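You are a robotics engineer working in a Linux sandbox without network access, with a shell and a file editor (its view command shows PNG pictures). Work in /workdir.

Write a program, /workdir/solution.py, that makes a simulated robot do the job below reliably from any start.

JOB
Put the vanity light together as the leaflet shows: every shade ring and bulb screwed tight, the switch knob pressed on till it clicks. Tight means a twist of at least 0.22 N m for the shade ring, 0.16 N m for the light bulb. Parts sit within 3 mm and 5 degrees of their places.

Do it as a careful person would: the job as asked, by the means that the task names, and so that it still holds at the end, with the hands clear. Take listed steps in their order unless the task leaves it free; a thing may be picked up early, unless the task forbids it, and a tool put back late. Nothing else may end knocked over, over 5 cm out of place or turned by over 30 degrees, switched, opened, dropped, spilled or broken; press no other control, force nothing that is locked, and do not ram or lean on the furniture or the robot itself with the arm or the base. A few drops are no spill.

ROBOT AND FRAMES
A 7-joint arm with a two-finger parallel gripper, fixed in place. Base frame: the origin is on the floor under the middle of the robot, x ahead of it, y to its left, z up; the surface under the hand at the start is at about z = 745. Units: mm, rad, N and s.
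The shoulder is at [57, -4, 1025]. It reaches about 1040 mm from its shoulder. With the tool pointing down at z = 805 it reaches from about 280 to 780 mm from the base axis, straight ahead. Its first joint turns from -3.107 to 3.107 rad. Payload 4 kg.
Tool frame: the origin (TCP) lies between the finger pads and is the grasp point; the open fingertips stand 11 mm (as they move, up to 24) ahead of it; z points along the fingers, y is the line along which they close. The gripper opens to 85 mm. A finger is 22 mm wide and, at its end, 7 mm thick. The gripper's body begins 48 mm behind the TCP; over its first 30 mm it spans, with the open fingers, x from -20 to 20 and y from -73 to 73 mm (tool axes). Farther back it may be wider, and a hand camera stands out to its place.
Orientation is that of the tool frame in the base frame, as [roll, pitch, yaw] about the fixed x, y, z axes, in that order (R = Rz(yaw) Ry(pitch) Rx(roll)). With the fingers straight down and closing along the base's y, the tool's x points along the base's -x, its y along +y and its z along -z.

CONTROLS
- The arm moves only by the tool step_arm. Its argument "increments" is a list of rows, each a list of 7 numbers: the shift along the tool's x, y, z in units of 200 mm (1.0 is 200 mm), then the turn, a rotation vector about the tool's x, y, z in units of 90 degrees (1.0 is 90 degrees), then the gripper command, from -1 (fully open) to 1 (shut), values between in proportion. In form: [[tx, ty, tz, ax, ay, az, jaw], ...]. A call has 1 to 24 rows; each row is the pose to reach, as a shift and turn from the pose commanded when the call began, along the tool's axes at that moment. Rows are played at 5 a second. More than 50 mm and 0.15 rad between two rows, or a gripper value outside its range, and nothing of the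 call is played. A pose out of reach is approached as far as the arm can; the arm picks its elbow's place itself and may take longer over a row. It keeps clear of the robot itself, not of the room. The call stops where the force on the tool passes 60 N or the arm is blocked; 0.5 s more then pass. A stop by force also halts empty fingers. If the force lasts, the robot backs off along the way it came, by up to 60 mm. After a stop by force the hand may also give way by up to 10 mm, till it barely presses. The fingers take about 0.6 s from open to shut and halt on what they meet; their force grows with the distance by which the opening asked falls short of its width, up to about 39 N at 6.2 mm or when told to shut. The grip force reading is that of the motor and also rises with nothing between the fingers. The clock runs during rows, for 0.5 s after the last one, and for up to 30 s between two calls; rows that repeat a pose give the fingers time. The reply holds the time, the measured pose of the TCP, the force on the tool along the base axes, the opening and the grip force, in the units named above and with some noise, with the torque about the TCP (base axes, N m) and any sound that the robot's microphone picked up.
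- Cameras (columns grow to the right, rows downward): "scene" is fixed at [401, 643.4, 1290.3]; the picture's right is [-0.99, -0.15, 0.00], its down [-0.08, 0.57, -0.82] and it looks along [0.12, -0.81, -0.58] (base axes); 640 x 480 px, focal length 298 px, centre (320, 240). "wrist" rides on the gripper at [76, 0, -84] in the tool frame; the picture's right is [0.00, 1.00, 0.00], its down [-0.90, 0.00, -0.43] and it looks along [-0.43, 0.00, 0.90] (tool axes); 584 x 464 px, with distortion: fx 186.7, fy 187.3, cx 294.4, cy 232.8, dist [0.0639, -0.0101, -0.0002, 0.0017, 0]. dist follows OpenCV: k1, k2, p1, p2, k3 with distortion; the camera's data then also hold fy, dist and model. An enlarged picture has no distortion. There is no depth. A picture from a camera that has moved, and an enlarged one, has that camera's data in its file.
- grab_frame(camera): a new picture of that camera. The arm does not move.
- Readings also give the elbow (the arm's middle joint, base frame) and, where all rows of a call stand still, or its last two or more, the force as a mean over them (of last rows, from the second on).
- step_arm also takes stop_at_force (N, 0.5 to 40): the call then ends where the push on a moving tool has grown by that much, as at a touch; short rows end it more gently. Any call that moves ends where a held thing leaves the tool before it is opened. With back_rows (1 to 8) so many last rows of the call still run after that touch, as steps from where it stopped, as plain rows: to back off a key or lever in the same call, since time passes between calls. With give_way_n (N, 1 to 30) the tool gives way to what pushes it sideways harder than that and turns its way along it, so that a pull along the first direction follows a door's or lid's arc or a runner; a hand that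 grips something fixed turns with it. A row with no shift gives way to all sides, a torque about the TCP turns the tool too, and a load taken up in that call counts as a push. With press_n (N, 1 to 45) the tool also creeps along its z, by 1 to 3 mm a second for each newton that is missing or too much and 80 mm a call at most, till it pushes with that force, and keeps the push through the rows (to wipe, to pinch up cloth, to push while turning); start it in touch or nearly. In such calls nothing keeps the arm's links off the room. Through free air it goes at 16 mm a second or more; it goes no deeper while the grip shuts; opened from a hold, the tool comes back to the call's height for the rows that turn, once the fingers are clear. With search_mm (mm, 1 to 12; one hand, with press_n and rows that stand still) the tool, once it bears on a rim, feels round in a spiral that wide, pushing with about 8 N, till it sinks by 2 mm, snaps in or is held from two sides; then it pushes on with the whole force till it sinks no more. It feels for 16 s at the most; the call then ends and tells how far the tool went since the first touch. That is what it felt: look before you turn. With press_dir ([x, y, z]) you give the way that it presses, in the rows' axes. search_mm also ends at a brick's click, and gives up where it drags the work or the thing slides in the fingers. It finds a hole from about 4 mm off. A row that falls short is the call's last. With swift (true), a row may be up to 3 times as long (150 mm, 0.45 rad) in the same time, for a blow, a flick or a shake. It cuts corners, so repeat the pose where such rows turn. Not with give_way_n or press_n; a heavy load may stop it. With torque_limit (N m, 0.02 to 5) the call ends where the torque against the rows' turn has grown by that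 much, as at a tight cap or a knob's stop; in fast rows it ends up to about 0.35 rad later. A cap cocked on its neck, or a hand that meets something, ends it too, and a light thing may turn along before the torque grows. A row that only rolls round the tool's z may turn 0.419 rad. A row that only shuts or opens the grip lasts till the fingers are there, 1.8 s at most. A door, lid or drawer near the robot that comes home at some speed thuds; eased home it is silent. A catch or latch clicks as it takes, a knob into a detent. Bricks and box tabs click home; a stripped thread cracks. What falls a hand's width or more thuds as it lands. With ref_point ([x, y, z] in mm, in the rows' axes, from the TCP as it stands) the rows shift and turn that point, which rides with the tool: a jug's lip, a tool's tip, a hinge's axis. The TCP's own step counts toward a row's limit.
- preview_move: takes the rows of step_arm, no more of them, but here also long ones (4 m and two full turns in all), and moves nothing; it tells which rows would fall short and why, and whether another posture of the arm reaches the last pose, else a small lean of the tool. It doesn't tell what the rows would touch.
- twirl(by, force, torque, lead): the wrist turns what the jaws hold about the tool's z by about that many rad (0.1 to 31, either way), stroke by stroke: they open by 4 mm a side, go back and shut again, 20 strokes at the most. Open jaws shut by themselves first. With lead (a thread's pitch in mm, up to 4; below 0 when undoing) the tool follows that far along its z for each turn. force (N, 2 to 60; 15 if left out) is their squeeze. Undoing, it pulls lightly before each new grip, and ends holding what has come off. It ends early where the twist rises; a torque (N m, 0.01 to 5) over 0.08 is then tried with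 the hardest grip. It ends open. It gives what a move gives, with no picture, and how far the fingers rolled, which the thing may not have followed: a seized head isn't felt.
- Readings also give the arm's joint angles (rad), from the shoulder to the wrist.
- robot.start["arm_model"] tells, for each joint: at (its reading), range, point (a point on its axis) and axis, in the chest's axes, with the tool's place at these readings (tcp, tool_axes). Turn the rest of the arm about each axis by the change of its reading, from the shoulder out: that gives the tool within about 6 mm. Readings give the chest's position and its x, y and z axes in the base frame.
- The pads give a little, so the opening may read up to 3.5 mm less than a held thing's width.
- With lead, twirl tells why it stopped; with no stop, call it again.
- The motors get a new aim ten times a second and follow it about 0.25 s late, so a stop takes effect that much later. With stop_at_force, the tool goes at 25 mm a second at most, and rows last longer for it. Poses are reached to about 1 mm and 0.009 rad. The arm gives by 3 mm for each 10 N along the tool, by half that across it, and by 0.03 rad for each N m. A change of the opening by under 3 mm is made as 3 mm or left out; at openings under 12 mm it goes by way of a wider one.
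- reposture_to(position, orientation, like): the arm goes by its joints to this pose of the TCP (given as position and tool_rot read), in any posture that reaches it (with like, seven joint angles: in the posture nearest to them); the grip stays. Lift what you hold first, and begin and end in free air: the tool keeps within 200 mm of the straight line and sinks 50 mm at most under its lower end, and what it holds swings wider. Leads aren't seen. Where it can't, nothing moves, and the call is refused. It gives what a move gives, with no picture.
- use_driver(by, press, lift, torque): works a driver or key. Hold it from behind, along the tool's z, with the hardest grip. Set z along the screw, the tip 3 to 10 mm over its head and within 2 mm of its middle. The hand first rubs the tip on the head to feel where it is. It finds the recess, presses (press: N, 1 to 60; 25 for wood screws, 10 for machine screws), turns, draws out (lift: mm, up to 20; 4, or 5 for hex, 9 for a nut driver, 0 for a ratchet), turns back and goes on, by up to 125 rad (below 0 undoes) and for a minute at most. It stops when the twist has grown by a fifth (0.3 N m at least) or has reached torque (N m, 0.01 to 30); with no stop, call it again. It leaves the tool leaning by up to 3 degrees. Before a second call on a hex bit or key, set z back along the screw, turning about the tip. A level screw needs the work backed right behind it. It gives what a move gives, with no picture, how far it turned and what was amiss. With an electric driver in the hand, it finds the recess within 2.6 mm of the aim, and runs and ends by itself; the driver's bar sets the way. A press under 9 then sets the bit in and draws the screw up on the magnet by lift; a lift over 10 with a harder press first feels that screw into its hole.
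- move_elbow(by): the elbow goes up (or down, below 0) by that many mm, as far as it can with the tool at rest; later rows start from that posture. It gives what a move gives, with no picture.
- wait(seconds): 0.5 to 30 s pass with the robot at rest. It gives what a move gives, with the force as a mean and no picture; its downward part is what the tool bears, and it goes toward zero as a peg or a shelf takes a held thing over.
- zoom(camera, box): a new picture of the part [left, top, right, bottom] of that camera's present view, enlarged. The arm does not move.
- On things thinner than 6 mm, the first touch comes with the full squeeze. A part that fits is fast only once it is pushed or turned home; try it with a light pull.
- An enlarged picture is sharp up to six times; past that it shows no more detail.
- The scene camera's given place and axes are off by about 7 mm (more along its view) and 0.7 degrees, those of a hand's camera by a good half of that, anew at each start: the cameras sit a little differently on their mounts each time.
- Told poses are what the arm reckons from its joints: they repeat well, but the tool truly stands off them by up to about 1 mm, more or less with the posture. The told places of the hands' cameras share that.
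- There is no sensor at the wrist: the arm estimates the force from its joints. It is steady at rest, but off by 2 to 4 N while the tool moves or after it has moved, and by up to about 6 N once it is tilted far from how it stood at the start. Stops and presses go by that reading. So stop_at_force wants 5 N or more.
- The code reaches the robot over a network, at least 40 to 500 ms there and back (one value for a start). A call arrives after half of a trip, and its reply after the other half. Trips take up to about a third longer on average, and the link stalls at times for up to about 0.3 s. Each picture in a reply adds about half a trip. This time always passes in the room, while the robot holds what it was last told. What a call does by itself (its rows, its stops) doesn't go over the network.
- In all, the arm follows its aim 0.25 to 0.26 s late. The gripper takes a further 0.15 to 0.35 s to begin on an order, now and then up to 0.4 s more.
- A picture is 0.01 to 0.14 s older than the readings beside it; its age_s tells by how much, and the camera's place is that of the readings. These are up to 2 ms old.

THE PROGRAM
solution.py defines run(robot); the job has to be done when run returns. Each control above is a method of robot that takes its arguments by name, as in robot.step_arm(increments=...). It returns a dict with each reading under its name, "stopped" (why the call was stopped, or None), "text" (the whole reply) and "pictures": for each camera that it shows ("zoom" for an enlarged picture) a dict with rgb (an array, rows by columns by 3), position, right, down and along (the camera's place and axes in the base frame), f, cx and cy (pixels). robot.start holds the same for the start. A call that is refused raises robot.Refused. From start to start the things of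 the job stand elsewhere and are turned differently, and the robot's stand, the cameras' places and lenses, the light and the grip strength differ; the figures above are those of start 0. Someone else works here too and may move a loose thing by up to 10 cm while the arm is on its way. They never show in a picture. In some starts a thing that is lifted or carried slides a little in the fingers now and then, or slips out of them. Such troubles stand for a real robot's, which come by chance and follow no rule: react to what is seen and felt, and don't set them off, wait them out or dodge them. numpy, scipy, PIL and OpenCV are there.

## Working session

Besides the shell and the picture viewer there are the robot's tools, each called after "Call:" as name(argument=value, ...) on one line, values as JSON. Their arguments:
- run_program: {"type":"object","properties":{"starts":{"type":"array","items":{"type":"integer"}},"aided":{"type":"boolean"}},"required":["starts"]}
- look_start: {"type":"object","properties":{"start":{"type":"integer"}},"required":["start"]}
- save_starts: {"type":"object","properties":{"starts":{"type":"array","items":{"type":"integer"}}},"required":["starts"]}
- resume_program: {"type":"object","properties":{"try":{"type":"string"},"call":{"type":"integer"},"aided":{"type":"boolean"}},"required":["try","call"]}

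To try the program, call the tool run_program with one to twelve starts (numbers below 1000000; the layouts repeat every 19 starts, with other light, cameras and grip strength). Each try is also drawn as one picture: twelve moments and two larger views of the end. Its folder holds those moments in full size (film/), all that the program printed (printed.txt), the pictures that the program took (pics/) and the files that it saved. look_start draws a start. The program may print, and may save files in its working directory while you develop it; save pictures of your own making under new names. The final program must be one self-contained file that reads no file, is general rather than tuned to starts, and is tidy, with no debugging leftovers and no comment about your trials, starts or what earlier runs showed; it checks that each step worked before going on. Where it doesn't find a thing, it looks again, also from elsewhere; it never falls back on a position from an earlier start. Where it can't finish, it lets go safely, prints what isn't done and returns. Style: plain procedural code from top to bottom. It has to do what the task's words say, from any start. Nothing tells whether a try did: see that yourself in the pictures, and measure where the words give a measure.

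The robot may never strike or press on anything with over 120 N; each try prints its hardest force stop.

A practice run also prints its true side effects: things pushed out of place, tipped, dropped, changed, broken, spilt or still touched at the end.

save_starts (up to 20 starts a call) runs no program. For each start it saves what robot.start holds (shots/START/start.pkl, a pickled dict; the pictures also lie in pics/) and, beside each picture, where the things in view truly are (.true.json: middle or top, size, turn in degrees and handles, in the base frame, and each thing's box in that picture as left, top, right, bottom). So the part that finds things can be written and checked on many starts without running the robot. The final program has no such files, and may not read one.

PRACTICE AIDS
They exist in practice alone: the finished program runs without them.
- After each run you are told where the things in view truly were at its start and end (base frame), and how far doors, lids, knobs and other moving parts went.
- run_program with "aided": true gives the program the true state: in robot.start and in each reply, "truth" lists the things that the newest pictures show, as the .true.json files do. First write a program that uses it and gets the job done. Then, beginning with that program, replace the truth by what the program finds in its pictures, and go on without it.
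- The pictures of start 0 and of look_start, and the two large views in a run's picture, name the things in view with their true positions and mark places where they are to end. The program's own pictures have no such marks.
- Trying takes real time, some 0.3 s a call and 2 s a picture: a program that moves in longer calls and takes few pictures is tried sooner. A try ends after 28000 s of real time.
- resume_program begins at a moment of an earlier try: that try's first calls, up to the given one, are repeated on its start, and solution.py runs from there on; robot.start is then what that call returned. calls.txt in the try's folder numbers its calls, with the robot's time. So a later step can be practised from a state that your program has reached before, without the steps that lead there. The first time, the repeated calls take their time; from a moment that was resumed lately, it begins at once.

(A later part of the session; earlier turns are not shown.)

```bash
cd /workdir && cat dev/p0.py dev/p1.py
```

```text
"""Put the vanity light together: knob, three shades, three shade rings, three bulbs.

Poses are 4 x 4 matrices in the base frame; lengths are in mm and angles in rad. A part's own z is
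its axis, upward as it sits on the lamp. The bar's x runs along its sockets toward the switch stem.
"""
from functools import lru_cache
from itertools import combinations, product
from types import SimpleNamespace

import cv2
import numpy as np
from numpy import pi, radians
from numpy.linalg import inv, norm
from scipy.optimize import least_squares
from scipy.spatial import ConvexHull
from scipy.spatial.transform import Rotation

# The robot.
TABLE_GUESS = 745.0
UPPER_ARM, FOREARM, HAND_LENGTH = 420.8, 314.4, 309.6
CAMERA_PLACE = (76.9, 0.0, -84.5)
CAMERA_AXES = np.array([[0, -0.9028, -0.4301], [1, 0, 0], [0, -0.4301, 0.9028]])
OPEN = 85.0
DOWN = np.diag([1.0, -1.0, -1.0, 1.0])

# The lamp. Heights are over the table.
SOCKET_SPACING, SOCKET_TOP, FLANGE_TOP, PLATE_TOP = 160.0, 72.0, 34.0, 22.0
STEM_ALONG, STEM_TOP = 252.1, 40.0
GLOBE, HOLDER_TOP, HOLDER_GLOBE = 23.5, 22.0, 63.5

# Half sections (radius, height) of the round things, from the top over the outside to the bottom.
PROFILES = {
    'socket': [(15.17, 0), (19, 0), (19, -30)],
    'mouth': [(15.17, 0), (19, 0), (19, -3)],
    'stem': [(2, 0), (3, -1), (3, -13), (8.85, -13), (8.85, -17)],
    'knob': [(0, 11), (5, 10.8), (9.7, 9.8), (11.9, 7.8), (11.65, -11), (3, -11)],
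    'ring': [(19.85, 15), (23.2, 15), (23.2, -15), (19.85, -15)],
    'globe': [(GLOBE * np.sin(a), GLOBE * np.cos(a)) for a in np.linspace(0, 2.0, 13)],
}
PROFILES['bulb'] = PROFILES['globe'] + [(15, -25.5), (13.35, -34.8), (12.7, -37), (12.7, -53.3), (11.2, -56),
                                        (4.7, -59.4), (0, -59.4)]

PROFILES['mounted ring'] = PROFILES['ring']
KNURL = {'knob': 4.5, 'ring': 4.0, 'mounted ring': 4.0}

# The parts, in the leaflet's order.
#   width, opening: the fingers' gap on the part, and round it
#   set_at, home: the height of its origin where it is set on the lamp, and where it is fast
#   rise, leeway: how far over set_at it is held before it goes on, and may stop yet count as on
#   push: the force that it may meet on its way on
#   pitch, torque, turn_at: its thread, the twist to tighten it with, the height over its origin to turn it at
PARTS = {
    'knob': SimpleNamespace(count=1, width=23.6, opening=36.0, set_at=39.4, home=38.0, rise=20.0, leeway=4.0, push=15.0),
    'shade': SimpleNamespace(count=3, width=2.9, opening=26.0, set_at=34.0, home=34.0, rise=48.0, leeway=15.0, push=8.0),
    'ring': SimpleNamespace(count=3, width=47.0, opening=58.0, set_at=61.0, home=52.0, rise=35.0, leeway=9.0, push=8.0,
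                            pitch=3.0, torque=0.45, turn_at=22.0),
    'bulb': SimpleNamespace(count=3, width=46.4, opening=56.0, set_at=119.0, home=108.0, rise=21.0, leeway=3.5, push=8.0,
                            pitch=3.63, torque=0.38, turn_at=2.0),
}
THREAD_TURNS = 3

job = SimpleNamespace()


# ---------------------------------------------------------------- poses

def frame(position=(0, 0, 0), axes=np.eye(3)):
    pose = np.eye(4)
    pose[:3, :3], pose[:3, 3] = axes, position
    return pose


def shift(x=0.0, y=0.0, z=0.0):
    return frame((x, y, z))


def turn(x=0.0, y=0.0, z=0.0):
    return frame(axes=cv2.Rodrigues(np.array([x, y, z], float))[0])


def placed(pose, points):
    return np.asarray(points, float) @ pose[:3, :3].T + pose[:3, 3]


def turned_about(pose, rotation):
    """The pose turned about its own origin, by a rotation given in base axes."""
    return frame(pose[:3, 3], rotation[:3, :3] @ pose[:3, :3])


def rotation_vector(pose):
    return Rotation.from_matrix(pose[:3, :3]).as_rotvec()


def heading(pose):
    return np.arctan2(pose[1, 0], pose[0, 0])


def tilt(pose):
    """Angle between the pose's z axis and the vertical, whichever way it points."""
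    return np.arccos(min(1.0, abs(pose[2, 2])))


def angle_between(a, b):
    return np.arccos(np.clip((np.sum(a[:3, :3] * b[:3, :3]) - 1) / 2, -1, 1))


def distance(a, b):
    return norm(a[:3, 3] - b[:3, 3])


def apart(a, b):
    """Level distance between two poses."""
    return norm(a[:2, 3] - b[:2, 3])


def wrapped(angle):
    return (angle + pi) % (2 * pi) - pi


def unit(vectors):
    return vectors / np.maximum(norm(vectors, axis=-1, keepdims=True), 1e-9)


def grid(reach_x, reach_y, step):
    """Level offsets that fill a rectangle."""
    xs, ys = (np.arange(-(reach // step), reach // step + 1) * step for reach in (reach_x, reach_y))
    return np.array([(x, y, 0.0) for x in xs for y in ys])


# ---------------------------------------------------------------- shapes

def circle(radius, height, spacing):
    """Points of a circle round the z axis, each with its direction (six columns)."""
    angles = np.linspace(0, 2 * pi, max(8, int(2 * pi * radius / spacing)), endpoint=False)
    c, s, zero = np.cos(angles), np.sin(angles), 0 * angles
    return np.column_stack([radius * c, radius * s, zero + height, -s, c, zero])


def line(start, end, spacing):
    start, end = np.array(start, float), np.array(end, float)
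    count = max(1, round(norm(end - start) / spacing))
    points = start + np.outer((np.arange(count) + 0.5) / count, end - start)
    return np.column_stack([points, np.tile(unit(end - start), (count, 1))])


def polygon(corners, spacing):
    return np.vstack([line(a, b, spacing) for a, b in zip(corners, np.roll(corners, -1, axis=0))])


def hexagon(apothem, height):
    """Corners of a hexagon, two of them on the x axis."""
    angles, radius = np.arange(6) * pi / 3, apothem / np.cos(pi / 6)
    return np.column_stack([radius * np.cos(angles), radius * np.sin(angles), np.full(6, height)])


def rectangle(half_x, half_y, height):
    return np.array([(-half_x, -half_y, height), (half_x, -half_y, height),
                     (half_x, half_y, height), (-half_x, half_y, height)], float)


LEAFLET_FACE = np.array([(0, -210, 0), (0, 210, 0), (135, 210, 265), (135, -210, 265)], float)


def seen_through(radius, height, other_height, eye, spacing):
    """The part of a bore's rim that shows from eye within its other rim."""
    rim = circle(radius, height, spacing)
    crossing = rim[:, :2] + (eye[:2] - rim[:, :2]) * (other_height - height) / (eye[2] - height)
    return rim[norm(crossing, axis=1) < radius]


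def shade_edges(eye, spacing):
    """Both sides of the rods round a shade's rim, and its floor with the hole."""
    rods = polygon(hexagon(65.4, 59.3), 3 * spacing)
    beside = np.column_stack([1.9 * unit(np.cross(rods[:, 3:], eye - rods[:, :3])), 0 * rods[:, 3:]])
    return np.vstack([rods + beside, rods - beside, polygon(hexagon(44, 2.4), 5 * spacing),
                      seen_through(20, 0, 2.4, eye, spacing), seen_through(20, 2.4, 0, eye, spacing)])


def round_edges(profile, eye, spacing):
    """Rims and silhouette of a round thing as seen from eye, given in the thing's own frame."""
    profile = np.array(profile, float)
    steps = unit(np.diff(profile, axis=0))
    normals = np.column_stack([-steps[:, 1], steps[:, 0]])
    off_axis, bearing = max(np.hypot(eye[0], eye[1]), 1e-6), np.arctan2(eye[1], eye[0])
    edges = []
    for index, (radius, height) in enumerate(profile):
        if radius == 0:
            continue
        rim = circle(radius, height, spacing)
        outward = rim[:, :2] @ eye[:2] / radius - radius
        beside = normals[max(0, index - 1):index + 1]
        facing = np.outer(outward, beside[:, 0]) + (eye[2] - height) * beside[:, 1] > 0
        if len(beside) == 1:
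            edges.append(rim[facing[:, 0] & (abs(beside[0, 1]) > 0.5)])
        else:
            sharp = beside[0] @ beside[1] < 0.6
            edges.append(rim[facing.any(axis=1) if sharp else facing[:, 0] != facing[:, 1]])
    for top, bottom, normal in zip(profile, profile[1:], normals):
        cosine = (top[0] + normal[1] * (top[1] - eye[2]) / max(normal[0], 1e-6)) / off_axis
        if abs(cosine) < 1:
            for angle in (bearing - np.arccos(cosine), bearing + np.arccos(cosine)):
                ends = [(r * np.cos(angle), r * np.sin(angle), z) for r, z in (top, bottom)]
                edges.append(line(*ends, spacing))
    return np.vstack(edges)


def thinned(edges, eye, spacing):
    """Of the edge points that eye sees in one spot, as on a rim seen edge on, only one."""
    across = unit(np.cross(eye, [0.6, 0.8, 0.0]))
    sights = unit(edges[:, :3] - eye) * norm(eye) / spacing
    cells = np.round(sights @ across) * 10000 + np.round(sights @ np.cross(unit(eye), across))
    return edges[np.unique(cells, return_index=True)[1]]


def outline(kind, pose, eye, spacing):
    """The edges of a thing that show from eye: points and directions in the thing's own frame."""
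    eye = placed(inv(pose), eye)
    if kind == 'leaflet':
        return polygon(LEAFLET_FACE, 3 * spacing)
    if kind == 'holder':
        holes = [circle(14.2, HOLDER_TOP, 2 * spacing) + [x, 0, 0, 0, 0, 0] for x in (-75, 0, 75)]
        return np.vstack(holes + [polygon(rectangle(105, 30, HOLDER_TOP), 2 * spacing)])
    if kind == 'shade':
        return shade_edges(eye, spacing)
    edges = round_edges(PROFILES[kind], eye, spacing)
    if kind == 'ring' and abs(eye[2]) > 16:
        near_end = np.copysign(15, eye[2])
        edges = np.vstack([edges, seen_through(19.85, -near_end, near_end, eye, spacing)])
    if kind == 'mouth':
        edges = np.vstack([edges, seen_through(13.6, -1.35, 0, eye, spacing)])
    if kind == 'bulb':
        collar = circle(13.35, -34.8, spacing)
        edges = np.vstack([edges, collar[collar[:, :2] @ eye[:2] > 13.35 ** 2]])
        sight = unit(eye - edges[:, :3])
        ahead = -(edges[:, :3] * sight).sum(axis=1)
        passing = norm(edges[:, :3] + sight * ahead[:, None], axis=1)
        edges = edges[(ahead < 0) | (passing > GLOBE - 0.5)]
    return thinned(edges, eye, 0.75 * spacing)


def off_plate(points):
    """How far points, given in the bar's frame, lie outside the edge of its plate."""
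    return np.hypot(np.maximum(np.abs(points[..., 0]) - 222.5, 0), points[..., 1]) - 62


@lru_cache(maxsize=None)
def surface(kind):
    """Points all over a thing, in its own frame."""
    if kind == 'shade':
        loops = [polygon(hexagon(45 + z * 0.36, z), 6) for z in np.linspace(0, 60, 9)]
        return np.vstack(loops + [polygon(hexagon(a, z), 4) for a, z in ((67.5, 60), (64, 60), (36, 2), (27, 2))])[:, :3]
    if kind == 'holder':
        return np.vstack([grid(105, 30, 5) + [0, 0, HOLDER_TOP], polygon(rectangle(105, 30, 10), 7)[:, :3]])
    if kind == 'leaflet':
        rows = [line((x - 6, -215, z), (x - 6, 215, z), 11) for x, z in np.linspace((0, 0), (135, 270), 28)]
        return np.vstack(rows + [polygon(rectangle(97, 210, 2) + [97, 0, 0], 11)])[:, :3]
    if kind == 'bar':
        plate = grid(285, 62, 7.75)
        plate = plate[off_plate(plate) < 1] + [0, 0, PLATE_TOP]
        socket = np.vstack([surface('socket') + [0, 0, SOCKET_TOP], circle(35, FLANGE_TOP, 6)[:, :3]])
        return np.vstack([plate, surface('stem') + [STEM_ALONG, 0, STEM_TOP]]
                         + [socket + [k * SOCKET_SPACING, 0, 0] for k in (-1, 0, 1)])
    profile = np.array(PROFILES[kind], float)
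    section = np.vstack([np.linspace(a, b, int(norm(b - a) // 6) + 1, endpoint=False)
                         for a, b in zip(profile, profile[1:])] + [profile[-1]])
    return np.vstack([circle(radius, height, 5) for radius, height in section])[:, :3]


@lru_cache(maxsize=None)
def part_boxes(kind):
    """A part as a stack of three boxes, in its own frame."""
    points = surface(kind)
    levels = np.linspace(points[:, 2].min(), points[:, 2].max(), 4)
    slabs = [points[(points[:, 2] > low - 4) & (points[:, 2] < high + 4)] for low, high in zip(levels, levels[1:])]
    return np.array([(slab.min(axis=0), slab.max(axis=0)) for slab in slabs])


@lru_cache(maxsize=None)
def hand_boxes(gap):
    """The hand as boxes in the tool frame: an array of (lowest corner, highest corner)."""
    half = gap / 2
    tip = fingertip(gap)
    finger = [((-11, half, tip - 7), (11, half + 7, tip)),
              ((-11, half, tip - 40), (11, half + 13, tip - 7)),
              ((-19.5, half * 0.5, tip - 54), (19.5, half + 31, tip - 40)),
              ((-19.5, 0, -84), (19.5, 62 + gap * 0.135, tip - 54))]
    other = [((low[0], -high[1], low[2]), (high[0], -low[1], high[2])) for low, high in finger]
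    body = [((-38, -40, -190), (38, 40, -82)), ((-54, -17, -120), (-30, 17, -83)),
            ((30, -20, -135), (96, 20, -82)), ((35, -45, -165), (80, 45, -135)),
            ((-47, -47, -360), (47, 47, -190)), ((-20, -45, -84), (20, 45, -47))]
    return np.array(finger + other + body, float)


def fingertip(gap):
    return np.sqrt(57 ** 2 - (gap / 2 - 6) ** 2) - 32.8


def corners(boxes):
    return boxes[:, np.array(list(product((0, 1), repeat=3))), [0, 1, 2]]


# ---------------------------------------------------------------- moving the arm

def note(reply):
    """Keep the readings of a reply."""
    job.tool = frame(reply['position'], Rotation.from_euler('xyz', reply['tool_rot']).as_matrix())
    job.gap, job.joints = reply['finger_gap'], reply['joint angles']
    job.clicked = job.clicked or 'snap' in str(reply.get('heard'))
    return reply


def rows_to(poses):
    steps = [inv(job.tool) @ pose for pose in poses]
    return [[*map(float, step[:3, 3] / 200), *map(float, rotation_vector(step) / (pi / 2)), 1 - 2 * job.opening / OPEN]
            for step in steps]


def in_steps(poses, stride, swing=0.12):
    """The poses on straight lines through these, after the first, at most a stride apart."""
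    steps = []
    for start, end in zip(poses, poses[1:]):
        way, rotation = end[:3, 3] - start[:3, 3], rotation_vector(inv(start) @ end)
        count = int(max(norm(way) / stride, norm(rotation) / swing)) + 1
        steps += [shift(*way * k / count) @ start @ turn(*rotation * k / count) for k in range(1, count + 1)]
    return steps


def play(poses, **options):
    """Go through these poses in one call, and see that what is held is still there."""
    reply = note(job.robot.step_arm(increments=rows_to(poses), **options))
    part = job.held
    if part is not None and 'left the tool' in str(reply['stopped']):
        note(job.robot.wait(seconds=1.5))
    if part is not None and job.gap < PARTS[part.kind].width * 0.6:
        job.held, part.pose, part.lost, part.fell = None, job.tool @ job.hold, True, True
        raise RuntimeError(f'the {part.kind} slipped out of the fingers')
    return reply


def follow(poses, stride=35.0):
    """Move through free air along these poses, and come to rest."""
    steps = in_steps([job.tool] + poses, stride) + poses[-1:] * 2
    for first in range(0, len(steps), 22):
        rows = steps[first:first + 22]
        stopped = play(rows)['stopped']
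        if not stopped and (4 < distance(job.tool, rows[-1]) < 30 or 0.02 < angle_between(job.tool, rows[-1]) < 0.1):
            stopped = play(in_steps([job.tool, rows[-1]], stride) + rows[-1:])['stopped']
        if stopped or distance(job.tool, rows[-1]) > 8 or angle_between(job.tool, rows[-1]) > 0.03:
            raise RuntimeError(f'the arm did not get where it should ({stopped})')


def feel_way(pose, force=8.0):
    """Move straight to the pose, but stop at a touch. Tells how far short the tool ended."""
    play(in_steps([job.tool, pose], max(2.0, distance(job.tool, pose) / 22)), stop_at_force=force)
    return distance(job.tool, pose)


def set_fingers(opening):
    job.opening = opening
    play([job.tool] * 4)


def can_follow(poses):
    try:
        return 'would fall short' not in job.robot.preview_move(increments=rows_to(poses))
    except job.robot.Refused:
        return False


def polar(pose):
    """A tool pose as azimuth and radius from the shoulder, height, lean (two values) and twist."""
    x, y = pose[:2, 3] - job.shoulder[:2]
    azimuth = np.arctan2(y, x)
    local = turn(z=-azimuth) @ pose @ DOWN
    lean = unit(np.array([-local[1, 2], local[0, 2]])) * np.arccos(np.clip(local[2, 2], -1, 1))
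    return np.array([azimuth, np.hypot(x, y), pose[2, 3], *lean, heading(turn(*-lean) @ local)])


def from_polar(azimuth, radius, height, lean_x=0.0, lean_y=0.0, twist=0.0):
    return (shift(*job.shoulder[:2]) @ turn(z=azimuth) @ shift(radius, 0, height)
            @ turn(lean_x, lean_y) @ turn(z=twist) @ DOWN)


def wrist(pose):
    """The wrist's place as seen from the shoulder."""
    return pose[:3, 3] - HAND_LENGTH * pose[:3, 2] - job.shoulder


def joint_angles(pose):
    """The seven joint angles for a pose within reach, with the elbow up and the wrist not flipped."""
    x, y, z = wrist(pose)
    span = min(norm((x, y, z)), UPPER_ARM + FOREARM - 0.1)
    base = np.arctan2(y, x)
    lift = np.arctan2(np.hypot(x, y), z) - np.arccos((UPPER_ARM ** 2 + span ** 2 - FOREARM ** 2) / (2 * UPPER_ARM * span))
    bend = np.arccos((span ** 2 - UPPER_ARM ** 2 - FOREARM ** 2) / (2 * UPPER_ARM * FOREARM))
    hand = turn(y=-lift - bend) @ turn(z=-base) @ pose
    swivel, flex = np.arctan2(hand[1, 2], hand[0, 2]), np.arccos(np.clip(hand[2, 2], -1, 1))
    roll = np.arctan2(hand[2, 1], hand[2, 0])
    if abs(swivel) > 2.2:
        swivel, flex, roll = wrapped(swivel + pi), -flex, wrapped(roll + pi)
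    return np.array([base, lift, 0.0, bend, -swivel, flex, roll])


def within_reach(pose):
    """The pose, moved toward or away from the robot as far as the arm needs."""
    x, y, z = wrist(pose)
    level = np.hypot(x, y)
    allowed = np.clip(level, np.sqrt(max(275 ** 2 - z ** 2, 150 ** 2)), np.sqrt(max(726 ** 2 - z ** 2, 150 ** 2)))
    return shift(*np.array([x, y]) * (allowed / level - 1)) @ pose


def pointing_down(point, twist=0.0):
    """The tool at the point, as nearly upright as the arm's reach allows."""
    azimuth, radius, height = polar(frame(point, DOWN[:3, :3]))[:3]
    poses = (from_polar(azimuth, radius, height, 0, -lean, twist) for lean in radians(np.arange(0, 60, 0.25)))
    return next(pose for pose in poses if norm(wrist(pose)) < 731)


def reposture(pose):
    """Go by the joints to a pose high in free air, and end with the elbow up."""
    note(job.robot.reposture_to(position=pose[:3, 3].tolist(), like=joint_angles(pose).tolist(),
                                orientation=Rotation.from_matrix(pose[:3, :3]).as_euler('xyz').tolist()))
    follow([pose])
```

```bash
cd /workdir && cat dev/p2.py dev/p3.py
```

```text
# ---------------------------------------------------------------- seeing

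def as_picture(shot, tool_position, gap, load=None):
    axes = np.column_stack([shot['right'], shot['down'], shot['along']])
    smooth = cv2.GaussianBlur(np.sqrt(shot['rgb'].astype(np.float32) / 255), (0, 0), 0.9)
    picture = SimpleNamespace(smooth=smooth, f=shot['f'], centre=np.array([shot['cx'], shot['cy']]), maps={},
                              tool=frame(tool_position, Rotation.from_matrix(axes @ CAMERA_AXES.T).as_matrix()),
                              clear=np.zeros(smooth.shape[:2], np.uint8))
    picture.clear[3:-3, 3:-3] = 1
    hide_hand(picture, gap, load)
    return picture


def take_picture(box, load=None):
    reply = job.robot.zoom(camera='wrist', box=box)
    return as_picture(reply['pictures']['zoom'], job.tool[:3, 3], job.gap, load)


def picture_of(points, margin, load=None):
    """A picture from the hand's camera, enlarged to show these points and a margin round them."""
    lens = job.robot.start['pictures']['wrist']
    size = np.array(lens['rgb'].shape[1::-1])
    seen = placed(inv(job.tool @ job.mount), points)
    rays = seen[:, :2] / np.maximum(seen[:, 2:], 20)
    pixels = rays * (1 + lens['dist'][0] * np.minimum((rays ** 2).sum(axis=1, keepdims=True), 2)) * lens['f']
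    low, high = pixels.min(axis=0), pixels.max(axis=0)
    span = size * np.clip(((high - low + 2 * margin * lens['f'] / max(seen[:, 2].mean(), 20)) / size).max(), 1 / 6, 1)
    corner = np.clip((low + high - span) / 2 + [lens['cx'], lens['cy']], 0, size - span)
    return take_picture([int(round(v)) for v in (*corner, *(corner + span))], load)


def camera(picture):
    return picture.tool @ job.mount


def project(picture, points):
    seen = placed(inv(camera(picture)), points)
    return picture.centre + picture.f * seen[..., :2] / np.maximum(seen[..., 2:], 1.0)


def hide(picture, points):
    """Leave the part of the picture that these points span out of all matching."""
    hull = cv2.convexHull(np.clip(project(picture, points), -9000, 9000).astype(np.int32))
    cv2.fillConvexPoly(picture.clear, hull, 0)
    cv2.polylines(picture.clear, [hull], True, 0, 7)


def hide_hand(picture, gap, load):
    for box in corners(hand_boxes(round(gap))[[0, 1, 2, 4, 5, 6, 13]]):
        hide(picture, placed(picture.tool, box))
    if load is not None:
        hide(picture, placed(picture.tool @ load[1], hiding_points(load[0])))


def pixel_size(picture, pose):
    return norm(pose[:3, 3] - camera(picture)[:3, 3]) / picture.f


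def in_view(picture, pixels):
    height, width = picture.clear.shape
    columns, rows = np.clip(pixels[..., 0], 0, width - 1), np.clip(pixels[..., 1], 0, height - 1)
    return picture.clear[rows.astype(int), columns.astype(int)] > 0


def sample(picture, pixels):
    pixels = pixels.astype(np.float32)
    return cv2.remap(picture.smooth, pixels[..., 0], pixels[..., 1], cv2.INTER_LINEAR,
                     borderMode=cv2.BORDER_REPLICATE)


def edge_pixels(picture, pose, edges):
    """Where the edges fall in the picture, and their normals there."""
    pixels = project(picture, placed(pose, edges[:, :3]))
    along = unit(project(picture, placed(pose, edges[:, :3] + 0.1 * edges[:, 3:])) - pixels)
    return pixels, np.column_stack([-along[:, 1], along[:, 0]])


def edge_maps(picture, shrink, slack):
    """For each of eight directions, how clearly (0 to 255) an edge runs so within slack pixels."""
    if (shrink, slack) not in picture.maps:
        image = cv2.resize(picture.smooth, None, fx=1 / shrink, fy=1 / shrink, interpolation=cv2.INTER_AREA)
        dx, dy = cv2.Sobel(image, -1, 1, 0) / 8, cv2.Sobel(image, -1, 0, 1) / 8
        across = [norm(dx * np.cos(a) + dy * np.sin(a), axis=2) for a in np.arange(8) * pi / 8]
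        near = cv2.getStructuringElement(cv2.MORPH_ELLIPSE, (2 * slack + 1,) * 2)
        maps = []
        for index in range(8):
            strength = np.maximum(across[index] - 1.5 * across[(index + 4) % 8] - 0.003, 0)
            maps.append(cv2.GaussianBlur(cv2.dilate(strength / (strength + 0.012), near), (3, 3), 0.7))
        picture.maps[shrink, slack] = (255 * np.array(maps)).astype(np.uint8)
    return picture.maps[shrink, slack]


def match(kind, pose, offsets, pictures, step):
    """How well (0 to 1) the thing's outline lies on edges, for the pose moved by each offset."""
    total, count = np.zeros(len(offsets)), np.zeros(len(offsets))
    middle = shift(*offsets.mean(axis=0)) @ pose
    for picture in pictures:
        view = camera(picture)
        spread = placed(inv(view), pose[:3, 3] + offsets)
        if kind != 'leaflet' and not in_view(picture, project(picture, pose[:3, 3] + offsets[::7])).any():
            continue
        edges = outline(kind, middle, view[:3, 3], max(3.5, 1.2 * step))
        normals = edge_pixels(picture, middle, edges)[1]
        directions = np.round(np.arctan2(normals[:, 1], normals[:, 0]) * 8 / pi).astype(int) % 8
        size = pixel_size(picture, middle)
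        shrink = max(1, int(0.5 * step / size))
        maps = edge_maps(picture, shrink, round(0.4 * step / size / shrink))
        seen = (spread[:, None] + edges[:, :3] @ pose[:3, :3].T @ view[:3, :3]).astype(np.float32)
        pixels = seen[..., :2] * (picture.f / np.maximum(seen[..., 2:], 1)) + (picture.centre + 0.5).astype(np.float32)
        visible = in_view(picture, pixels)
        cells = np.where(visible[..., None], pixels / shrink, 0).astype(np.int32)
        rows, columns = np.minimum(cells[..., 1], maps.shape[1] - 1), np.minimum(cells[..., 0], maps.shape[2] - 1)
        total += (maps[directions, rows, columns] * visible).mean(axis=1) / 255
        count += visible.mean(axis=1)
    return total / np.maximum(count + 0.05, 0.4)


def scan(kind, poses, offsets, pictures, step, keep=1, spread=20.0):
    """The best matching poses, out of the given ones moved by the offsets, lying spread apart."""
    if len(offsets) == 0:
        return []
    tiles = np.unique((offsets - offsets.min(axis=0)) // 130, axis=0, return_inverse=True)[1].ravel()
    scores = np.zeros((len(poses), len(offsets)))
    for tile, (index, pose) in product(range(tiles.max() + 1), enumerate(poses)):
        scores[index, tiles == tile] = match(kind, pose, offsets[tiles == tile], pictures, step)
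    which, best, found = scores.argmax(axis=0), scores.max(axis=0), []
    while len(found) < keep and best.max() > 0.15:
        top = best.argmax()
        found.append(shift(*offsets[top]) @ poses[which[top]])
        best[norm(offsets - offsets[top], axis=1) < spread] = 0
    return found


def nearest_edges(picture, kind, pose, reach):
    """Pair the outline's points with the edges that the picture shows within reach of them."""
    size = pixel_size(picture, pose)
    edges = outline(kind, pose, camera(picture)[:3, 3], max(1.5, 2 * size))
    pixels, normals = edge_pixels(picture, pose, edges)
    shown = in_view(picture, pixels)
    span = max(1.5, reach / size)
    steps = np.arange(-np.ceil(span) - 1.5, np.ceil(span) + 2, 0.5)
    rays = np.clip(pixels[:, None] + normals[:, None] * steps[None, :, None], -99, 9999)
    stride = max(1.0, KNURL.get(kind, 0) / 3 / size)
    sideways = normals[:, None, ::-1] * [-stride, stride]
    left, middle, right = (sample(picture, rays + k * sideways) for k in (-1, 0, 1))
    colours = (left + middle + right) / 3
    across = norm(colours[:, 4:] - colours[:, :-4], axis=2) / 2
    lengthwise = norm(right - left, axis=2)[:, 3:-3] / (2 * stride)
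    before, peak, after = across[:, :-2], across[:, 1:-1], across[:, 2:]
    good = (peak >= before) & (peak > after) & (peak > 0.005) & (peak > 1.7 * lengthwise)
    merit = good * peak / (peak + 0.02) * np.exp(-(steps[3:-3] / span) ** 2)
    pick = np.arange(len(edges)), merit.argmax(axis=1)
    fine = 0.25 * (before[pick] - after[pick]) / np.minimum(before[pick] - 2 * peak[pick] + after[pick], -1e-9)
    found = pixels + normals * (steps[3:-3][pick[1]] + np.clip(fine, -0.5, 0.5))[:, None]
    real = good[pick] & shown
    return SimpleNamespace(picture=picture, points=edges[real, :3], found=found[real], normals=normals[real],
                           grain=max(1.0, (0.4 if kind in KNURL else 0.25) / size), shown=shown.sum(), whole=len(edges))


def fit(kind, pose, pictures, slack, axes=np.eye(3), reaches=(3.0, 1.5, 0.8)):
    """Pull the outline onto the edges. slack: how far it may shift along and turn about the axes.

    Gives the pose and the share of its outline that then lies on edges.
    """
    slack, change = np.array(slack, float), np.zeros(6)

    def moved(change):
        step = change * slack
        return shift(*axes @ step[:3]) @ turned_about(pose, turn(*axes @ step[3:]))

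    def misses(change):
        now = moved(change)
        return np.concatenate([((project(p.picture, placed(now, p.points)) - p.found) * p.normals).sum(axis=1) / p.grain
                               for p in pairs])

    for reach in reaches:
        pairs = [nearest_edges(picture, kind, moved(change), reach) for picture in pictures]
        pairs = [p for p in pairs if p.shown > 0.2 * p.whole]
        if sum(len(p.points) for p in pairs) < 10:
            return pose, 0.0
        pictures = [p.picture for p in pairs]
        width = max(0.6, reach / 3 / max(0.25, min(pixel_size(picture, pose) for picture in pictures)))
        for _ in range(3):
            miss = misses(change)
            slopes = np.column_stack([misses(change + nudge) - miss for nudge in np.eye(6) * 0.01]) / 0.01
            weighted = slopes.T / (width ** 2 + miss ** 2) / 4
            change -= np.linalg.solve(weighted @ slopes + np.eye(6), weighted @ miss + change)
    expected = max(sum(p.shown for p in pairs), 0.6 * pairs[0].whole)
    return moved(change), np.sum(np.abs(misses(change)) < 1.0) / expected


def tone(pictures, points, mix, percentile=50):
    """The level of a mix of the colours at these points of the room, for each picture (nan where few are in view)."""
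    levels = []
    for picture in pictures:
        pixels = project(picture, points)
        pixels = pixels[in_view(picture, pixels)]
        enough = len(pixels) > len(points) / 2
        levels.append(np.percentile(sample(picture, pixels[None]) @ mix, percentile) if enough else np.nan)
    return np.array(levels)


# ---------------------------------------------------------------- finding the things

UPRIGHT, LYING, INVERTED = 0, 1, 2
FLAT = (5, 5, 0.01, 0.001, 0.001, 0.1)
LEVEL = (4, 4, 4, 0.001, 0.001, 0.001)
HOLD_SLACK = {'knob': (0.3, 0.4, 3, 0.005, 0.005, 0.005), 'shade': (3, 0.5, 3, 0.01, 0.06, 0.01),
              'ring': (3, 0.5, 3, 0.01, 0.06, 0.01), 'bulb': (3, 0.5, 3, 0.03, 0.06, 0.03)}
SCAN_STEP = {'knob': 3.0, 'ring': 3.0, 'bulb': 3.0, 'shade': 6.0, 'holder': 8.0}
SURE = {'knob': 0.62, 'ring': 0.6, 'mounted ring': 0.62, 'bulb': 0.62, 'globe': 0.6, 'shade': 0.45, 'holder': 0.55}
FOOTPRINT = {'knob': 18, 'ring': 28, 'bulb': 28, 'shade': 55, 'holder': 60}


def socket_pose(index):
    return job.bar @ shift((index - 1) * SOCKET_SPACING, 0, SOCKET_TOP)


def stem_pose():
    return job.bar @ shift(STEM_ALONG, 0, STEM_TOP)


def place_pose(kind, index, height):
    """The pose of a part on its socket or stem, with its origin at this height over the table."""
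    return job.bar @ shift(STEM_ALONG if kind == 'knob' else (index - 1) * SOCKET_SPACING, 0, height)


def on_lamp(kind):
    """The numbers of the places that hold a part of this kind."""
    return [part.socket for part in job.parts if part.kind == kind and part.socket is not None]


def move_bar(pose):
    for part in job.parts:
        if part.socket is not None:
            part.pose = pose @ inv(job.bar) @ part.pose
    job.bar = pose


def sighting(index, picture, pose):
    """A socket's number, the tool's pose, and the socket's place in the camera's own frame."""
    return index, picture.tool, placed(inv(camera(picture)), pose[:3, 3])


def find_bar(pictures):
    """Find three evenly spaced sockets, or the bulbs in them. Gives the bar's pose and the sightings."""
    marks = [('socket', SOCKET_TOP)] + ([('globe', PARTS['bulb'].home)] if on_lamp('bulb') else [])
    seen = []
    for picture, (kind, height) in product(pictures, marks):
        level, spots = shift(z=job.table + height), grid(650, 650, 3.0)
        spots = spots[norm(spots, axis=1) < 650] + camera(picture)[:3, 3] * [1, 1, 0]
        for margin in rectangle(22, 22, 0):
            spots = spots[in_view(picture, project(picture, placed(level, spots + margin)))]
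        for pose in scan(kind, [level], spots, [picture], 3.0, keep=6, spread=35):
            pose, score = fit(kind, pose, [picture], FLAT)
            if score > 0.45:
                seen.append((picture, pose, score))
    best, bar, sightings = 0.0, None, []
    for (_, first, _), (_, last, _) in combinations(seen, 2):
        along = last[:3, 3] - first[:3, 3]
        if abs(norm(along) - 2 * SOCKET_SPACING) > 20:
            continue
        pose = shift(*first[:2, 3] + along[:2] / 2, job.table) @ turn(z=np.arctan2(along[1], along[0]))
        groups = [[s for s in seen if apart(s[1], pose @ shift(k * SOCKET_SPACING)) < 18] for k in (-1, 0, 1)]
        merit = np.prod([sum(s[2] ** 2 for s in group) for group in groups])
        if merit > best:
            best, bar = merit, pose
            sightings = [sighting(index, *s[:2]) for index, group in enumerate(groups) for s in group]
    return bar, sightings


def track_bar(pictures):
    """Correct the bar's pose by its sockets, or the bulbs in them. Tells whether it is about where it was."""
    seen = {}
    for index in range(3):
        kind, expected = 'mouth', socket_pose(index)
        if index in on_lamp('bulb'):
            kind, expected = 'globe', place_pose('bulb', index, PARTS['bulb'].home)
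        for pose in scan(kind, [expected], grid(20, 20, 2), pictures, 2.0):
            pose, score = fit(kind, pose, pictures, FLAT)
            if score > 0.5:
                seen[index] = pose[:2, 3]
    log('track', sorted(seen))
    if len(seen) < 2:
        return False
    along, middle = np.polyfit((np.array(list(seen)) - 1) * SOCKET_SPACING, list(seen.values()), 1)
    pose = shift(*middle, job.table) @ turn(z=np.arctan2(along[1], along[0]))
    log('   bar', pose[:2, 3] - job.bar[:2, 3], np.degrees(heading(inv(job.bar) @ pose)), norm(along) * 100)
    if abs(norm(along) - 1) > 0.025:
        return False
    move_bar(pose)
    return True


def calibrate(sightings, slack):
    """Work out from sightings of the sockets where the camera sits (about slack from its told place), and the bar."""
    told, bar = frame(CAMERA_PLACE, CAMERA_AXES), shift(z=TABLE_GUESS - job.bar[2, 3]) @ job.bar

    def misses(change):
        job.mount = told @ shift(*change[:3]) @ turn(*change[3:6] / 500)
        job.bar = bar @ shift(*change[6:9]) @ turn(z=change[9] / 300)
        errors = []
        for index, tool, point in sightings:
            expected = placed(inv(tool @ job.mount), socket_pose(index)[:3, 3])
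            errors.extend((expected * point[2] / expected[2] - point)[:2] / (0.15 + point[2] / 2000))
            errors.append((expected[2] - point[2]) * (point[2] < 280))
        return np.r_[change[:3] / slack, change[3:6] / 4, change[8] / 2, 2 * np.arcsinh(np.array(errors) / 2)]

    misses(least_squares(misses, np.zeros(10), loss='soft_l1', f_scale=2).x)
    job.table = job.bar[2, 3]


def support(points):
    """Height over the table of what lies under these points: the bar's plate, the holder or the table."""
    heights = PLATE_TOP * (off_plate(placed(inv(job.bar), points)) < 0)
    if not job.holder.lost:
        heights = heights + HOLDER_TOP * (np.abs(placed(inv(job.holder.pose), points)[..., :2]) < (105, 30)).all(axis=-1)
    return heights


def resting(kind, yaw, posture=UPRIGHT):
    """A thing at rest on the table's origin. An upright bulb stands in the holder."""
    if kind == 'bulb':
        height, pitch = (GLOBE, radians(78)) if posture == LYING else (HOLDER_GLOBE - HOLDER_TOP, 0)
    elif kind in PROFILES:
        radius, top = np.max(PROFILES[kind], axis=0)
        height, pitch = radius if posture == LYING else top, posture * pi / 2
    else:
        height, pitch = 0, 0
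    return shift(z=job.table + height) @ turn(z=yaw) @ turn(y=pitch)


def stance(pose):
    return UPRIGHT if pose[2, 2] > 0.7 else INVERTED if pose[2, 2] < -0.7 else LYING


def at_rest(kind, pose):
    """The resting pose that is nearest to this one."""
    yaw = np.arctan2(pose[1, 2], pose[0, 2]) if stance(pose) == LYING else heading(pose)
    return shift(*pose[:2, 3], support(pose[:3, 3]) * (kind != 'holder')) @ resting(kind, yaw, stance(pose))


def resting_poses(kind, posture=UPRIGHT):
    """The different ways in which a thing can rest on the table's origin."""
    yaws = {'shade': range(0, 60, 10), 'holder': range(0, 180, 9)}.get(kind, [0])
    if posture == LYING:
        yaws = {'bulb': range(0, 360, 10), 'ring': range(0, 180, 15), 'knob': range(0, 360, 15)}[kind]
    return [resting(kind, yaw, posture) for yaw in radians(yaws)]


def right_colour(kind, pose, pictures):
    """The knob is darker than what lies round it, a globe is brighter, a toppled ring is yellower than the table."""
    grey, yellow = np.ones(3), np.array([1.0, 0.0, -1.0])
    if kind in ('knob', 'bulb'):
        radius = 12 if kind == 'knob' else GLOBE
        ratios = (tone(pictures, pose[:3, 3] + circle(radius * 0.4, radius * 0.4, 2)[:, :3], grey)
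                  / tone(pictures, pose[:3, 3] + circle(radius * 1.7, 0, 4)[:, :3], grey))
        margins = 0.86 - ratios if kind == 'knob' else ratios - 1.015
    elif kind == 'ring' and stance(pose) == LYING and support(pose[:3, 3]) == 0:
        margins = (tone(pictures, placed(pose, surface(kind)), yellow, 70)
                   - np.maximum(tone(pictures, pose[:3, 3] + circle(42, 0, 4)[:, :3], yellow, 50), 0) - 0.04)
    else:
        return True
    return np.isfinite(margins).any() and np.nanmedian(margins) > 0


def settle(kind, pose, pictures):
    """Fit a thing that rests about here. Gives its pose and how sure that is (0 to 1)."""
    pose = at_rest(kind, pose)
    if kind == 'bulb' and stance(pose) == UPRIGHT:
        pose, score = fit('globe', pose, pictures, (4, 4, 1, 0.001, 0.001, 0.001))
    else:
        pitch = 0.03 if kind == 'bulb' else 0.001
        pose, score = fit(kind, pose, pictures, (5, 5, 0.3, 0.001, pitch, 0.1), turn(z=heading(pose))[:3, :3], (5, 3, 1.5, 0.8))
    return pose, score * right_colour(kind, pose, pictures)


def open_spots(thing, middle, reach):
    """Places within reach (in the bar's axes) of middle where a thing may rest, with their heights."""
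    spots = placed(frame(middle[:3, 3] * [1, 1, 0], job.bar[:3, :3]), grid(*reach, SCAN_STEP[thing.kind]))
    if job.leaflet is not None:
        behind, across, _ = placed(inv(job.leaflet), spots).T
        spots = spots[(behind < 5) | (np.abs(across) > 210)]
    for other in job.parts:
        if other is not thing and not other.lost and thing.kind != 'holder':
            spots = spots[norm(spots[:, :2] - other.pose[:2, 3], axis=1) > FOOTPRINT[other.kind]]
    if thing.kind == 'holder':
        return spots
    margin = 0.5 * FOOTPRINT[thing.kind]
    on_table = support(spots[:, None] + circle(margin, 0, margin)[:, :3]).max(axis=1) == 0
    on_plate = (off_plate(placed(inv(job.bar), spots)) < -margin) & thing.fell
    return np.vstack([spots[on_table], spots[on_plate] + [0, 0, PLATE_TOP]])


def search(thing, pictures, middle, reach, count=1):
    """Up to count poses, best first, of things like this one that are not yet accounted for."""
    kind, step, spots = thing.kind, SCAN_STEP[thing.kind], open_spots(thing, middle, reach)
    if kind == 'bulb':
        globes = scan('globe', [resting(kind, 0, LYING)], spots, pictures, step, count + 6, 30)
        poses = [pose for globe in globes for pose in
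                 scan(kind, resting_poses(kind, LYING), grid(2, 2, 2) + globe[:3, 3] - [0, 0, job.table + GLOBE], pictures, 2.0)]
        holes = [] if job.holder.lost else [job.holder.pose @ shift(x, 0, HOLDER_GLOBE) for x in (-75, 0, 75)]
        taken = [other.pose for other in job.parts if other is not thing and not other.lost]
        poses += [pose for hole in holes if apart(hole, middle) < max(reach) and all(apart(hole, t) > 20 for t in taken)
                  for pose in scan('globe', [hole], grid(6, 6, 2), pictures, 2.0)]
    else:
        poses = scan(kind, resting_poses(kind), spots, pictures, step, count + 3, 30)
        if thing.fell and kind != 'shade':
            poses += scan(kind, resting_poses(kind, LYING), spots, pictures, step, count + 3, 30)
    fits, found = [settle(kind, pose, pictures) for pose in poses], []
    for pose, score in sorted(fits, key=lambda f: 0.3 * sum(apart(f[0], other) < 25 for other in job.doubted) - f[1]):
        log('   candidate', kind, round(score, 2), pose[:3, 3].round(), round(tilt(pose), 1)) if score > 0.35 and count == 1 else None
        if score > SURE[kind] and all(apart(pose, other) > 1.5 * FOOTPRINT[kind] for other in found):
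            found.append(pose)
    return found[:count]


def confirm(thing, pictures):
    """Tell whether a loose thing is still where it was, and correct its pose if so."""
    pose, score = settle(thing.kind, thing.pose, pictures)
    log('confirm', thing.kind, round(score, 2), pose[:3, 3] - thing.pose[:3, 3], at=(thing.kind, pose))
    if score > SURE[thing.kind]:
        thing.pose = pose
    return score > SURE[thing.kind]


def relocate(thing, pictures, reach):
    """Find a loose thing within reach of where it was last. Tells whether it is there."""
    for pose in search(thing, pictures, thing.pose, (reach, reach)):
        log('relocate', thing.kind, pose[:3, 3] - thing.pose[:3, 3], at=(thing.kind, pose))
        other_end = thing.kind == 'ring' and pose[:3, 2] @ thing.pose[:3, 2] < 0
        thing.pose, thing.lost = pose @ turn(x=pi * other_end), False
        return True
    return False


def find_leaflet(pictures):
    """The leaflet stands behind the bar. Its pose: the middle of its lower edge, x toward its back."""
    behind = job.bar @ turn(z=np.sign(placed(inv(job.bar), job.shoulder)[1]) * -pi / 2)
    poses = [frame((0, 0, job.table), (behind @ turn(z=yaw))[:3, :3]) for yaw in radians(np.arange(-24, 25, 2))]
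    spots = placed(behind, grid(120, 240, 8.0) + [190, 0, 0]) * [1, 1, 0]
    fits = [fit('leaflet', pose, pictures, FLAT, reaches=(8, 5, 3))
            for pose in scan('leaflet', poses, spots, pictures, 8.0, 3, 15)]
    pose, score = max(fits, key=lambda f: f[1], default=(None, 0))
    return pose if score > 0.3 else None
```

```bash
cd /workdir && cat dev/p4.py
```

```text
# ---------------------------------------------------------------- planning

HARD = 6.0


def obstacles(without=(), extra=()):
    things = [(thing.kind, thing.pose) for thing in job.parts + [job.holder]
              if not thing.lost and not any(thing is other for other in [job.held, *without])]
    things += [('bar', job.bar), ('leaflet', job.leaflet), *extra]
    return np.vstack([placed(pose, surface(kind)) for kind, pose in things if pose is not None])


def box_clearance(pose, boxes, points):
    """The least distance, up to 30, from these boxes to the points and to the table."""
    over_table = placed(pose, corners(boxes))[..., 2].min() - job.table
    local = (points - pose[:3, 3]) @ pose[:3, :3]
    local = local[((local > boxes[:, 0].min(axis=0) - 30) & (local < boxes[:, 1].max(axis=0) + 30)).all(axis=1), None]
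    outside = np.maximum(np.maximum(boxes[:, 0] - local, local - boxes[:, 1]), 0)
    return min(over_table, np.sqrt((outside ** 2).sum(axis=2).min(initial=900.0)))


def clearance(tool, points, gap, load=None):
    """Room left round the hand, and round its load: (kind, pose in the tool frame)."""
    room = box_clearance(tool, hand_boxes(round(gap)), points)
    return room if load is None else min(room, box_clearance(tool @ load[1], part_boxes(load[0]), points))


def routes(start, end, points, gap, load=None, roll=None):
    """Ways from start to end that keep clear of everything, the more direct and lower ones first."""
    def clear(poses, room):
        return all(clearance(pose, points, gap, load) >= room for pose in poses)

    leaving, arriving = (min(clearance(pose, points, gap, load), 8) for pose in (start, end))
    if arriving < 1:
        return
    near = distance(start, end) < 130 and angle_between(start, end) < 0.6
    if near and clear(in_steps([start, end], 10), max(min(leaving, arriving) - 2, 0.5)):
        yield [end]
    first, last = polar(start), polar(end)
    first[5] += 0 if roll is None else wrapped(first[5] - roll) + roll - first[5]
    turns = [0, -2 * pi * np.sign(last[5] - first[5])] if abs(last[5] - first[5]) > 2.5 else [0]
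    lowest = max(min(first[2], last[2]), job.table + 130 * (load is None))
    for extra, inward, upright in product(turns, (0, 120), (False, True)):
        for height in np.arange(lowest, job.table + 440, 20):
            mixes = np.linspace(first, last + [0, 0, 0, 0, 0, extra], 7)
            mixes[:, 2] = np.maximum(mixes[:, 2], height)
            mixes[1:-1, 1] -= inward
            mixes[2:-2, 3:5] *= not upright
            level = [within_reach(from_polar(*mix)) for mix in mixes]
            if clear(level, 18) and clear(in_steps(level, 25, 0.2), 18):
                if (clear(in_steps([start, level[0]], 10), leaving - 3)
                        and clear(in_steps([level[-1], end], 10), max(arriving - 3, 0.5))):
                    yield level + [end]
                break


def load_in_hand():
    return None if job.held is None else (job.held.kind, job.hold)


def way_to(pose, onward=()):
    """A clear way to the pose that the arm can follow, and go on from through further poses; or None."""
    ways = routes(job.tool, pose, obstacles(), job.gap, load_in_hand(), job.joints[6])
    return next((way for way in ways if can_follow([*way, *onward])), None)


def go_clear():
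    """Raise the hand well over everything, drawn in toward the robot."""
    azimuth, radius, height, _, _, twist = polar(job.tool)
    high = from_polar(azimuth, np.clip(radius, 380, 500), max(height, job.table + 300), twist=np.clip(twist, -2, 2))
    way = way_to(high)
    if way is None:
        follow([within_reach(shift(z=max(job.table + 300 - height, 0)) @ job.tool)])
        reposture(high)
    else:
        follow(way)


def unwind(pose):
    """Go high up and, by the joints, into the posture that suits this pose."""
    go_clear()
    azimuth, radius, _, *turns = polar(pose)
    reposture(within_reach(from_polar(azimuth, np.clip(radius, 380, 560), job.table + 330, *turns)))


def travel(pose, onward=()):
    way = way_to(pose, onward)
    if way is None:
        unwind(pose)
        way = way_to(pose, onward)
    if way is None:
        raise RuntimeError('no clear way for the arm')
    follow(way)


def strain(pose):
    """How awkward a pose is for the arm (inf: out of reach, or outside the area known to be free)."""
    span = norm(wrist(pose))
    outside = job.area[:, :2] @ (wrist(pose) + job.shoulder)[:2] + job.area[:, 2]
    if not 258 < span < 730 or pose[2, 2] > -0.3 or outside.max() > 130:
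        return np.inf
    swivel, flex, roll = joint_angles(pose)[4:]
    if abs(flex) > 1.95 or abs(roll) > 2.85:
        return np.inf
    return ((max(span - 700, 295 - span, 0) / 35) ** 2 + (roll / 2.7) ** 4 + (swivel / 2.0) ** 4 + 0.5 * (flex < 0)
            + 0.5 * (abs(flex) < 0.25) * abs(swivel) + (tilt(pose) / 0.8) ** 2 + max(outside.max(), 0) / 100)


def best_poses(poses, rise, points, gap, count, biases=0):
    """The easiest of these poses for the open hand to come to and go from, each with its cost."""
    boxes = hand_boxes(round(gap)).copy()
    boxes[:, 0, 2] -= 50
    extremes = corners(hand_boxes(round(gap))).reshape(-1, 3)
    costs = biases + np.array([strain(pose) if (extremes @ pose[2, :3]).min() + pose[2, 3] > job.table + 3 else np.inf
                               for pose in poses])
    found = []
    for index in np.argsort(costs)[:np.isfinite(costs).sum()]:
        pose = poses[index]
        if len(found) >= count and costs[index] > sorted(f[0] for f in found)[count - 1]:
            break
        if all(250 < norm(wrist(other)) < 733 for other in (pose @ shift(z=-30), shift(z=rise) @ pose)):
            room = box_clearance(pose, boxes, points)
            if room > 2:
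                found.append((costs[index] + (max(8 - room, 0) / 4) ** 2, pose))
    return sorted(found, key=lambda f: f[0])[:count]


def shade_hold(lean, flip, skew):
    """The tool on a shade's wall: leaning along the wall, and skewed from it toward the outside."""
    wall = shift(0, 65.5, 60) @ turn(x=radians(-20))
    return wall @ shift(-6 * round(lean), 0, -18) @ turn(x=-skew) @ turn(y=lean) @ DOWN @ turn(z=flip) @ shift(z=-10)


@lru_cache(maxsize=None)
def holds(kind):
    """The ways to hold a part: (cost, the tool's pose in the part's frame before the fingers shut, and after)."""
    if kind == 'shade':
        return [(abs(lean) + 3 * skew + 0.8 * (skew > 0), shade_hold(lean, flip, skew), shade_hold(lean, flip, 0))
                for lean in radians([0, 15, -15, 30, -30]) for flip in (0, pi) for skew in radians([0, 12, 22])]
    if kind == 'bulb':
        # Leaning below 0, the globe hides the bulb's base from the camera.
        # Shallow holds clear the holder's top, but leave the globe little room to slide.
        ways = [(4.0 * (lean < 0) + 2 * abs(skew) + risk, turn(y=lean) @ turn(x=skew) @ DOWN @ shift(z=-depth))
                for lean in radians([0, *range(9, 85, 10), *range(-29, -85, -10)])
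                for skew in radians([0, 16, -16]) for depth, risk in ((5, 0.0), (9, 1.0), (14.5, 3.5))]
        ways += [(depth - 12, turn(z=roll) @ turn(y=lean) @ DOWN @ shift(z=-depth))
                 for lean in radians([78, -78]) for roll in radians([0, 5, 10]) for depth in (17, 19, 20.7)]
    else:
        height, depth = {'knob': (7, 11), 'ring': (7, 12.5)}[kind]
        ways = [(1.5 * abs(lean), shift(z=height) @ turn(y=lean) @ DOWN @ shift(z=-depth))
                for lean in radians([0, 5, -5, 12, -12, 20, -20, 30, -30, 45, -45, 60, -60])]
        # A slanting hold from either end gives the part a quarter turn on the table.
        height, depth = {'knob': (1, 23.5), 'ring': (5, 14)}[kind]
        ways += [(3.0, turn(x=end) @ shift(z=height) @ turn(y=lean) @ DOWN @ shift(z=-depth))
                 for lean in radians([45, -45]) for end in (0, pi)]
    return [(cost, hold, hold) for cost, hold in ways]


def spun(kind, pose, hold):
    """The tool's poses for one hold on a part, for all turns of the part that look alike."""
    count = 6 if kind == 'shade' else 24
    return [pose @ turn(z=2 * pi * k / count) @ hold for k in range(count)]


def transfers(part, goal, rise, now=None, then=None):
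    """(cost, hold, hold once shut, tool pose to take the part, tool pose to put it at the goal), cheapest first."""
    now = obstacles() if now is None else now
    then = obstacles([part]) if then is None else then
    opening, options = PARTS[part.kind].opening, []
    for cost, hold, shut in holds(part.kind):
        cost += sum(1.5 for tried in part.tried if angle_between(hold, tried) < 0.3)
        picks = best_poses(spun(part.kind, part.pose, hold), 25, now, opening, 2)
        places = best_poses(spun(part.kind, goal, shut), rise, then, opening, 3) if picks else []
        options += [(cost + a + b + 0.1 * abs(polar(pick)[5] - polar(place)[5]), hold, shut, pick, place)
                    for (a, pick), (b, place) in product(picks, places)]
    return sorted(options, key=lambda option: option[0])


def backed_off(pick):
    return within_reach(pick @ shift(z=-85))


def choose_transfer(part, goal, rise):
    """The cheapest transfer whose whole way the arm can follow: (way there, hold, shut, pick, place), or None."""
    approaches = {}
    for _, hold, shut, pick, place in transfers(part, goal, rise)[:60]:
        load, lifted = (part.kind, inv(shut)), shift(z=25) @ pick
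        if id(pick) not in approaches:
            approaches[id(pick)] = way_to(backed_off(pick), [pick, lifted])
        there = approaches[id(pick)]
        if there is not None:
            for carry in routes(lifted, shift(z=rise) @ place, obstacles([part]), PARTS[part.kind].width, load):
                if can_follow(there + [pick, lifted] + carry + [place]):
                    return there, hold, shut, pick, place
    return None


def hiding_points(kind):
    """The points of a held part that block the view; a shade's glass does not."""
    return surface(kind)[surface(kind)[:, 2] < 5] if kind == 'shade' else surface(kind)


def viewpoint(near, target, radius):
    """Go to a pose close to near from which the camera looks down on a level circle, past the fingers and their load."""
    probe = SimpleNamespace(tool=np.eye(4), f=187.0, centre=np.array([294.0, 233.0]), clear=np.zeros((464, 584), np.uint8))
    probe.clear[50:330, 70:-70] = 1
    hide_hand(probe, job.gap, load_in_hand())
    rim, points = placed(target, circle(radius, 0, 6)[:, :3]), obstacles()
    offsets = [offset + [0, 0, z] for offset in grid(90, 90, 15) for z in range(0, 106, 15)]
    poses = (shift(*offset) @ near for offset in sorted(offsets, key=lambda offset: norm(offset * [1, 1, 1.5])))
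    views = (pose for pose in poses
             if (pose @ job.mount)[2, 3] - target[2, 3] > 0.6 * apart(pose @ job.mount, target)
             and in_view(probe, project(probe, placed(inv(pose), rim))).all()
             and 262 < norm(wrist(pose)) < 728 and clearance(pose, points, job.gap, load_in_hand()) > 12)
    for count, pose in zip(range(10), views):
        if count == 4:
            unwind(pose)
        way = way_to(pose)
        if way is not None:
            return follow(way)
    raise RuntimeError('found no place to look from')
```

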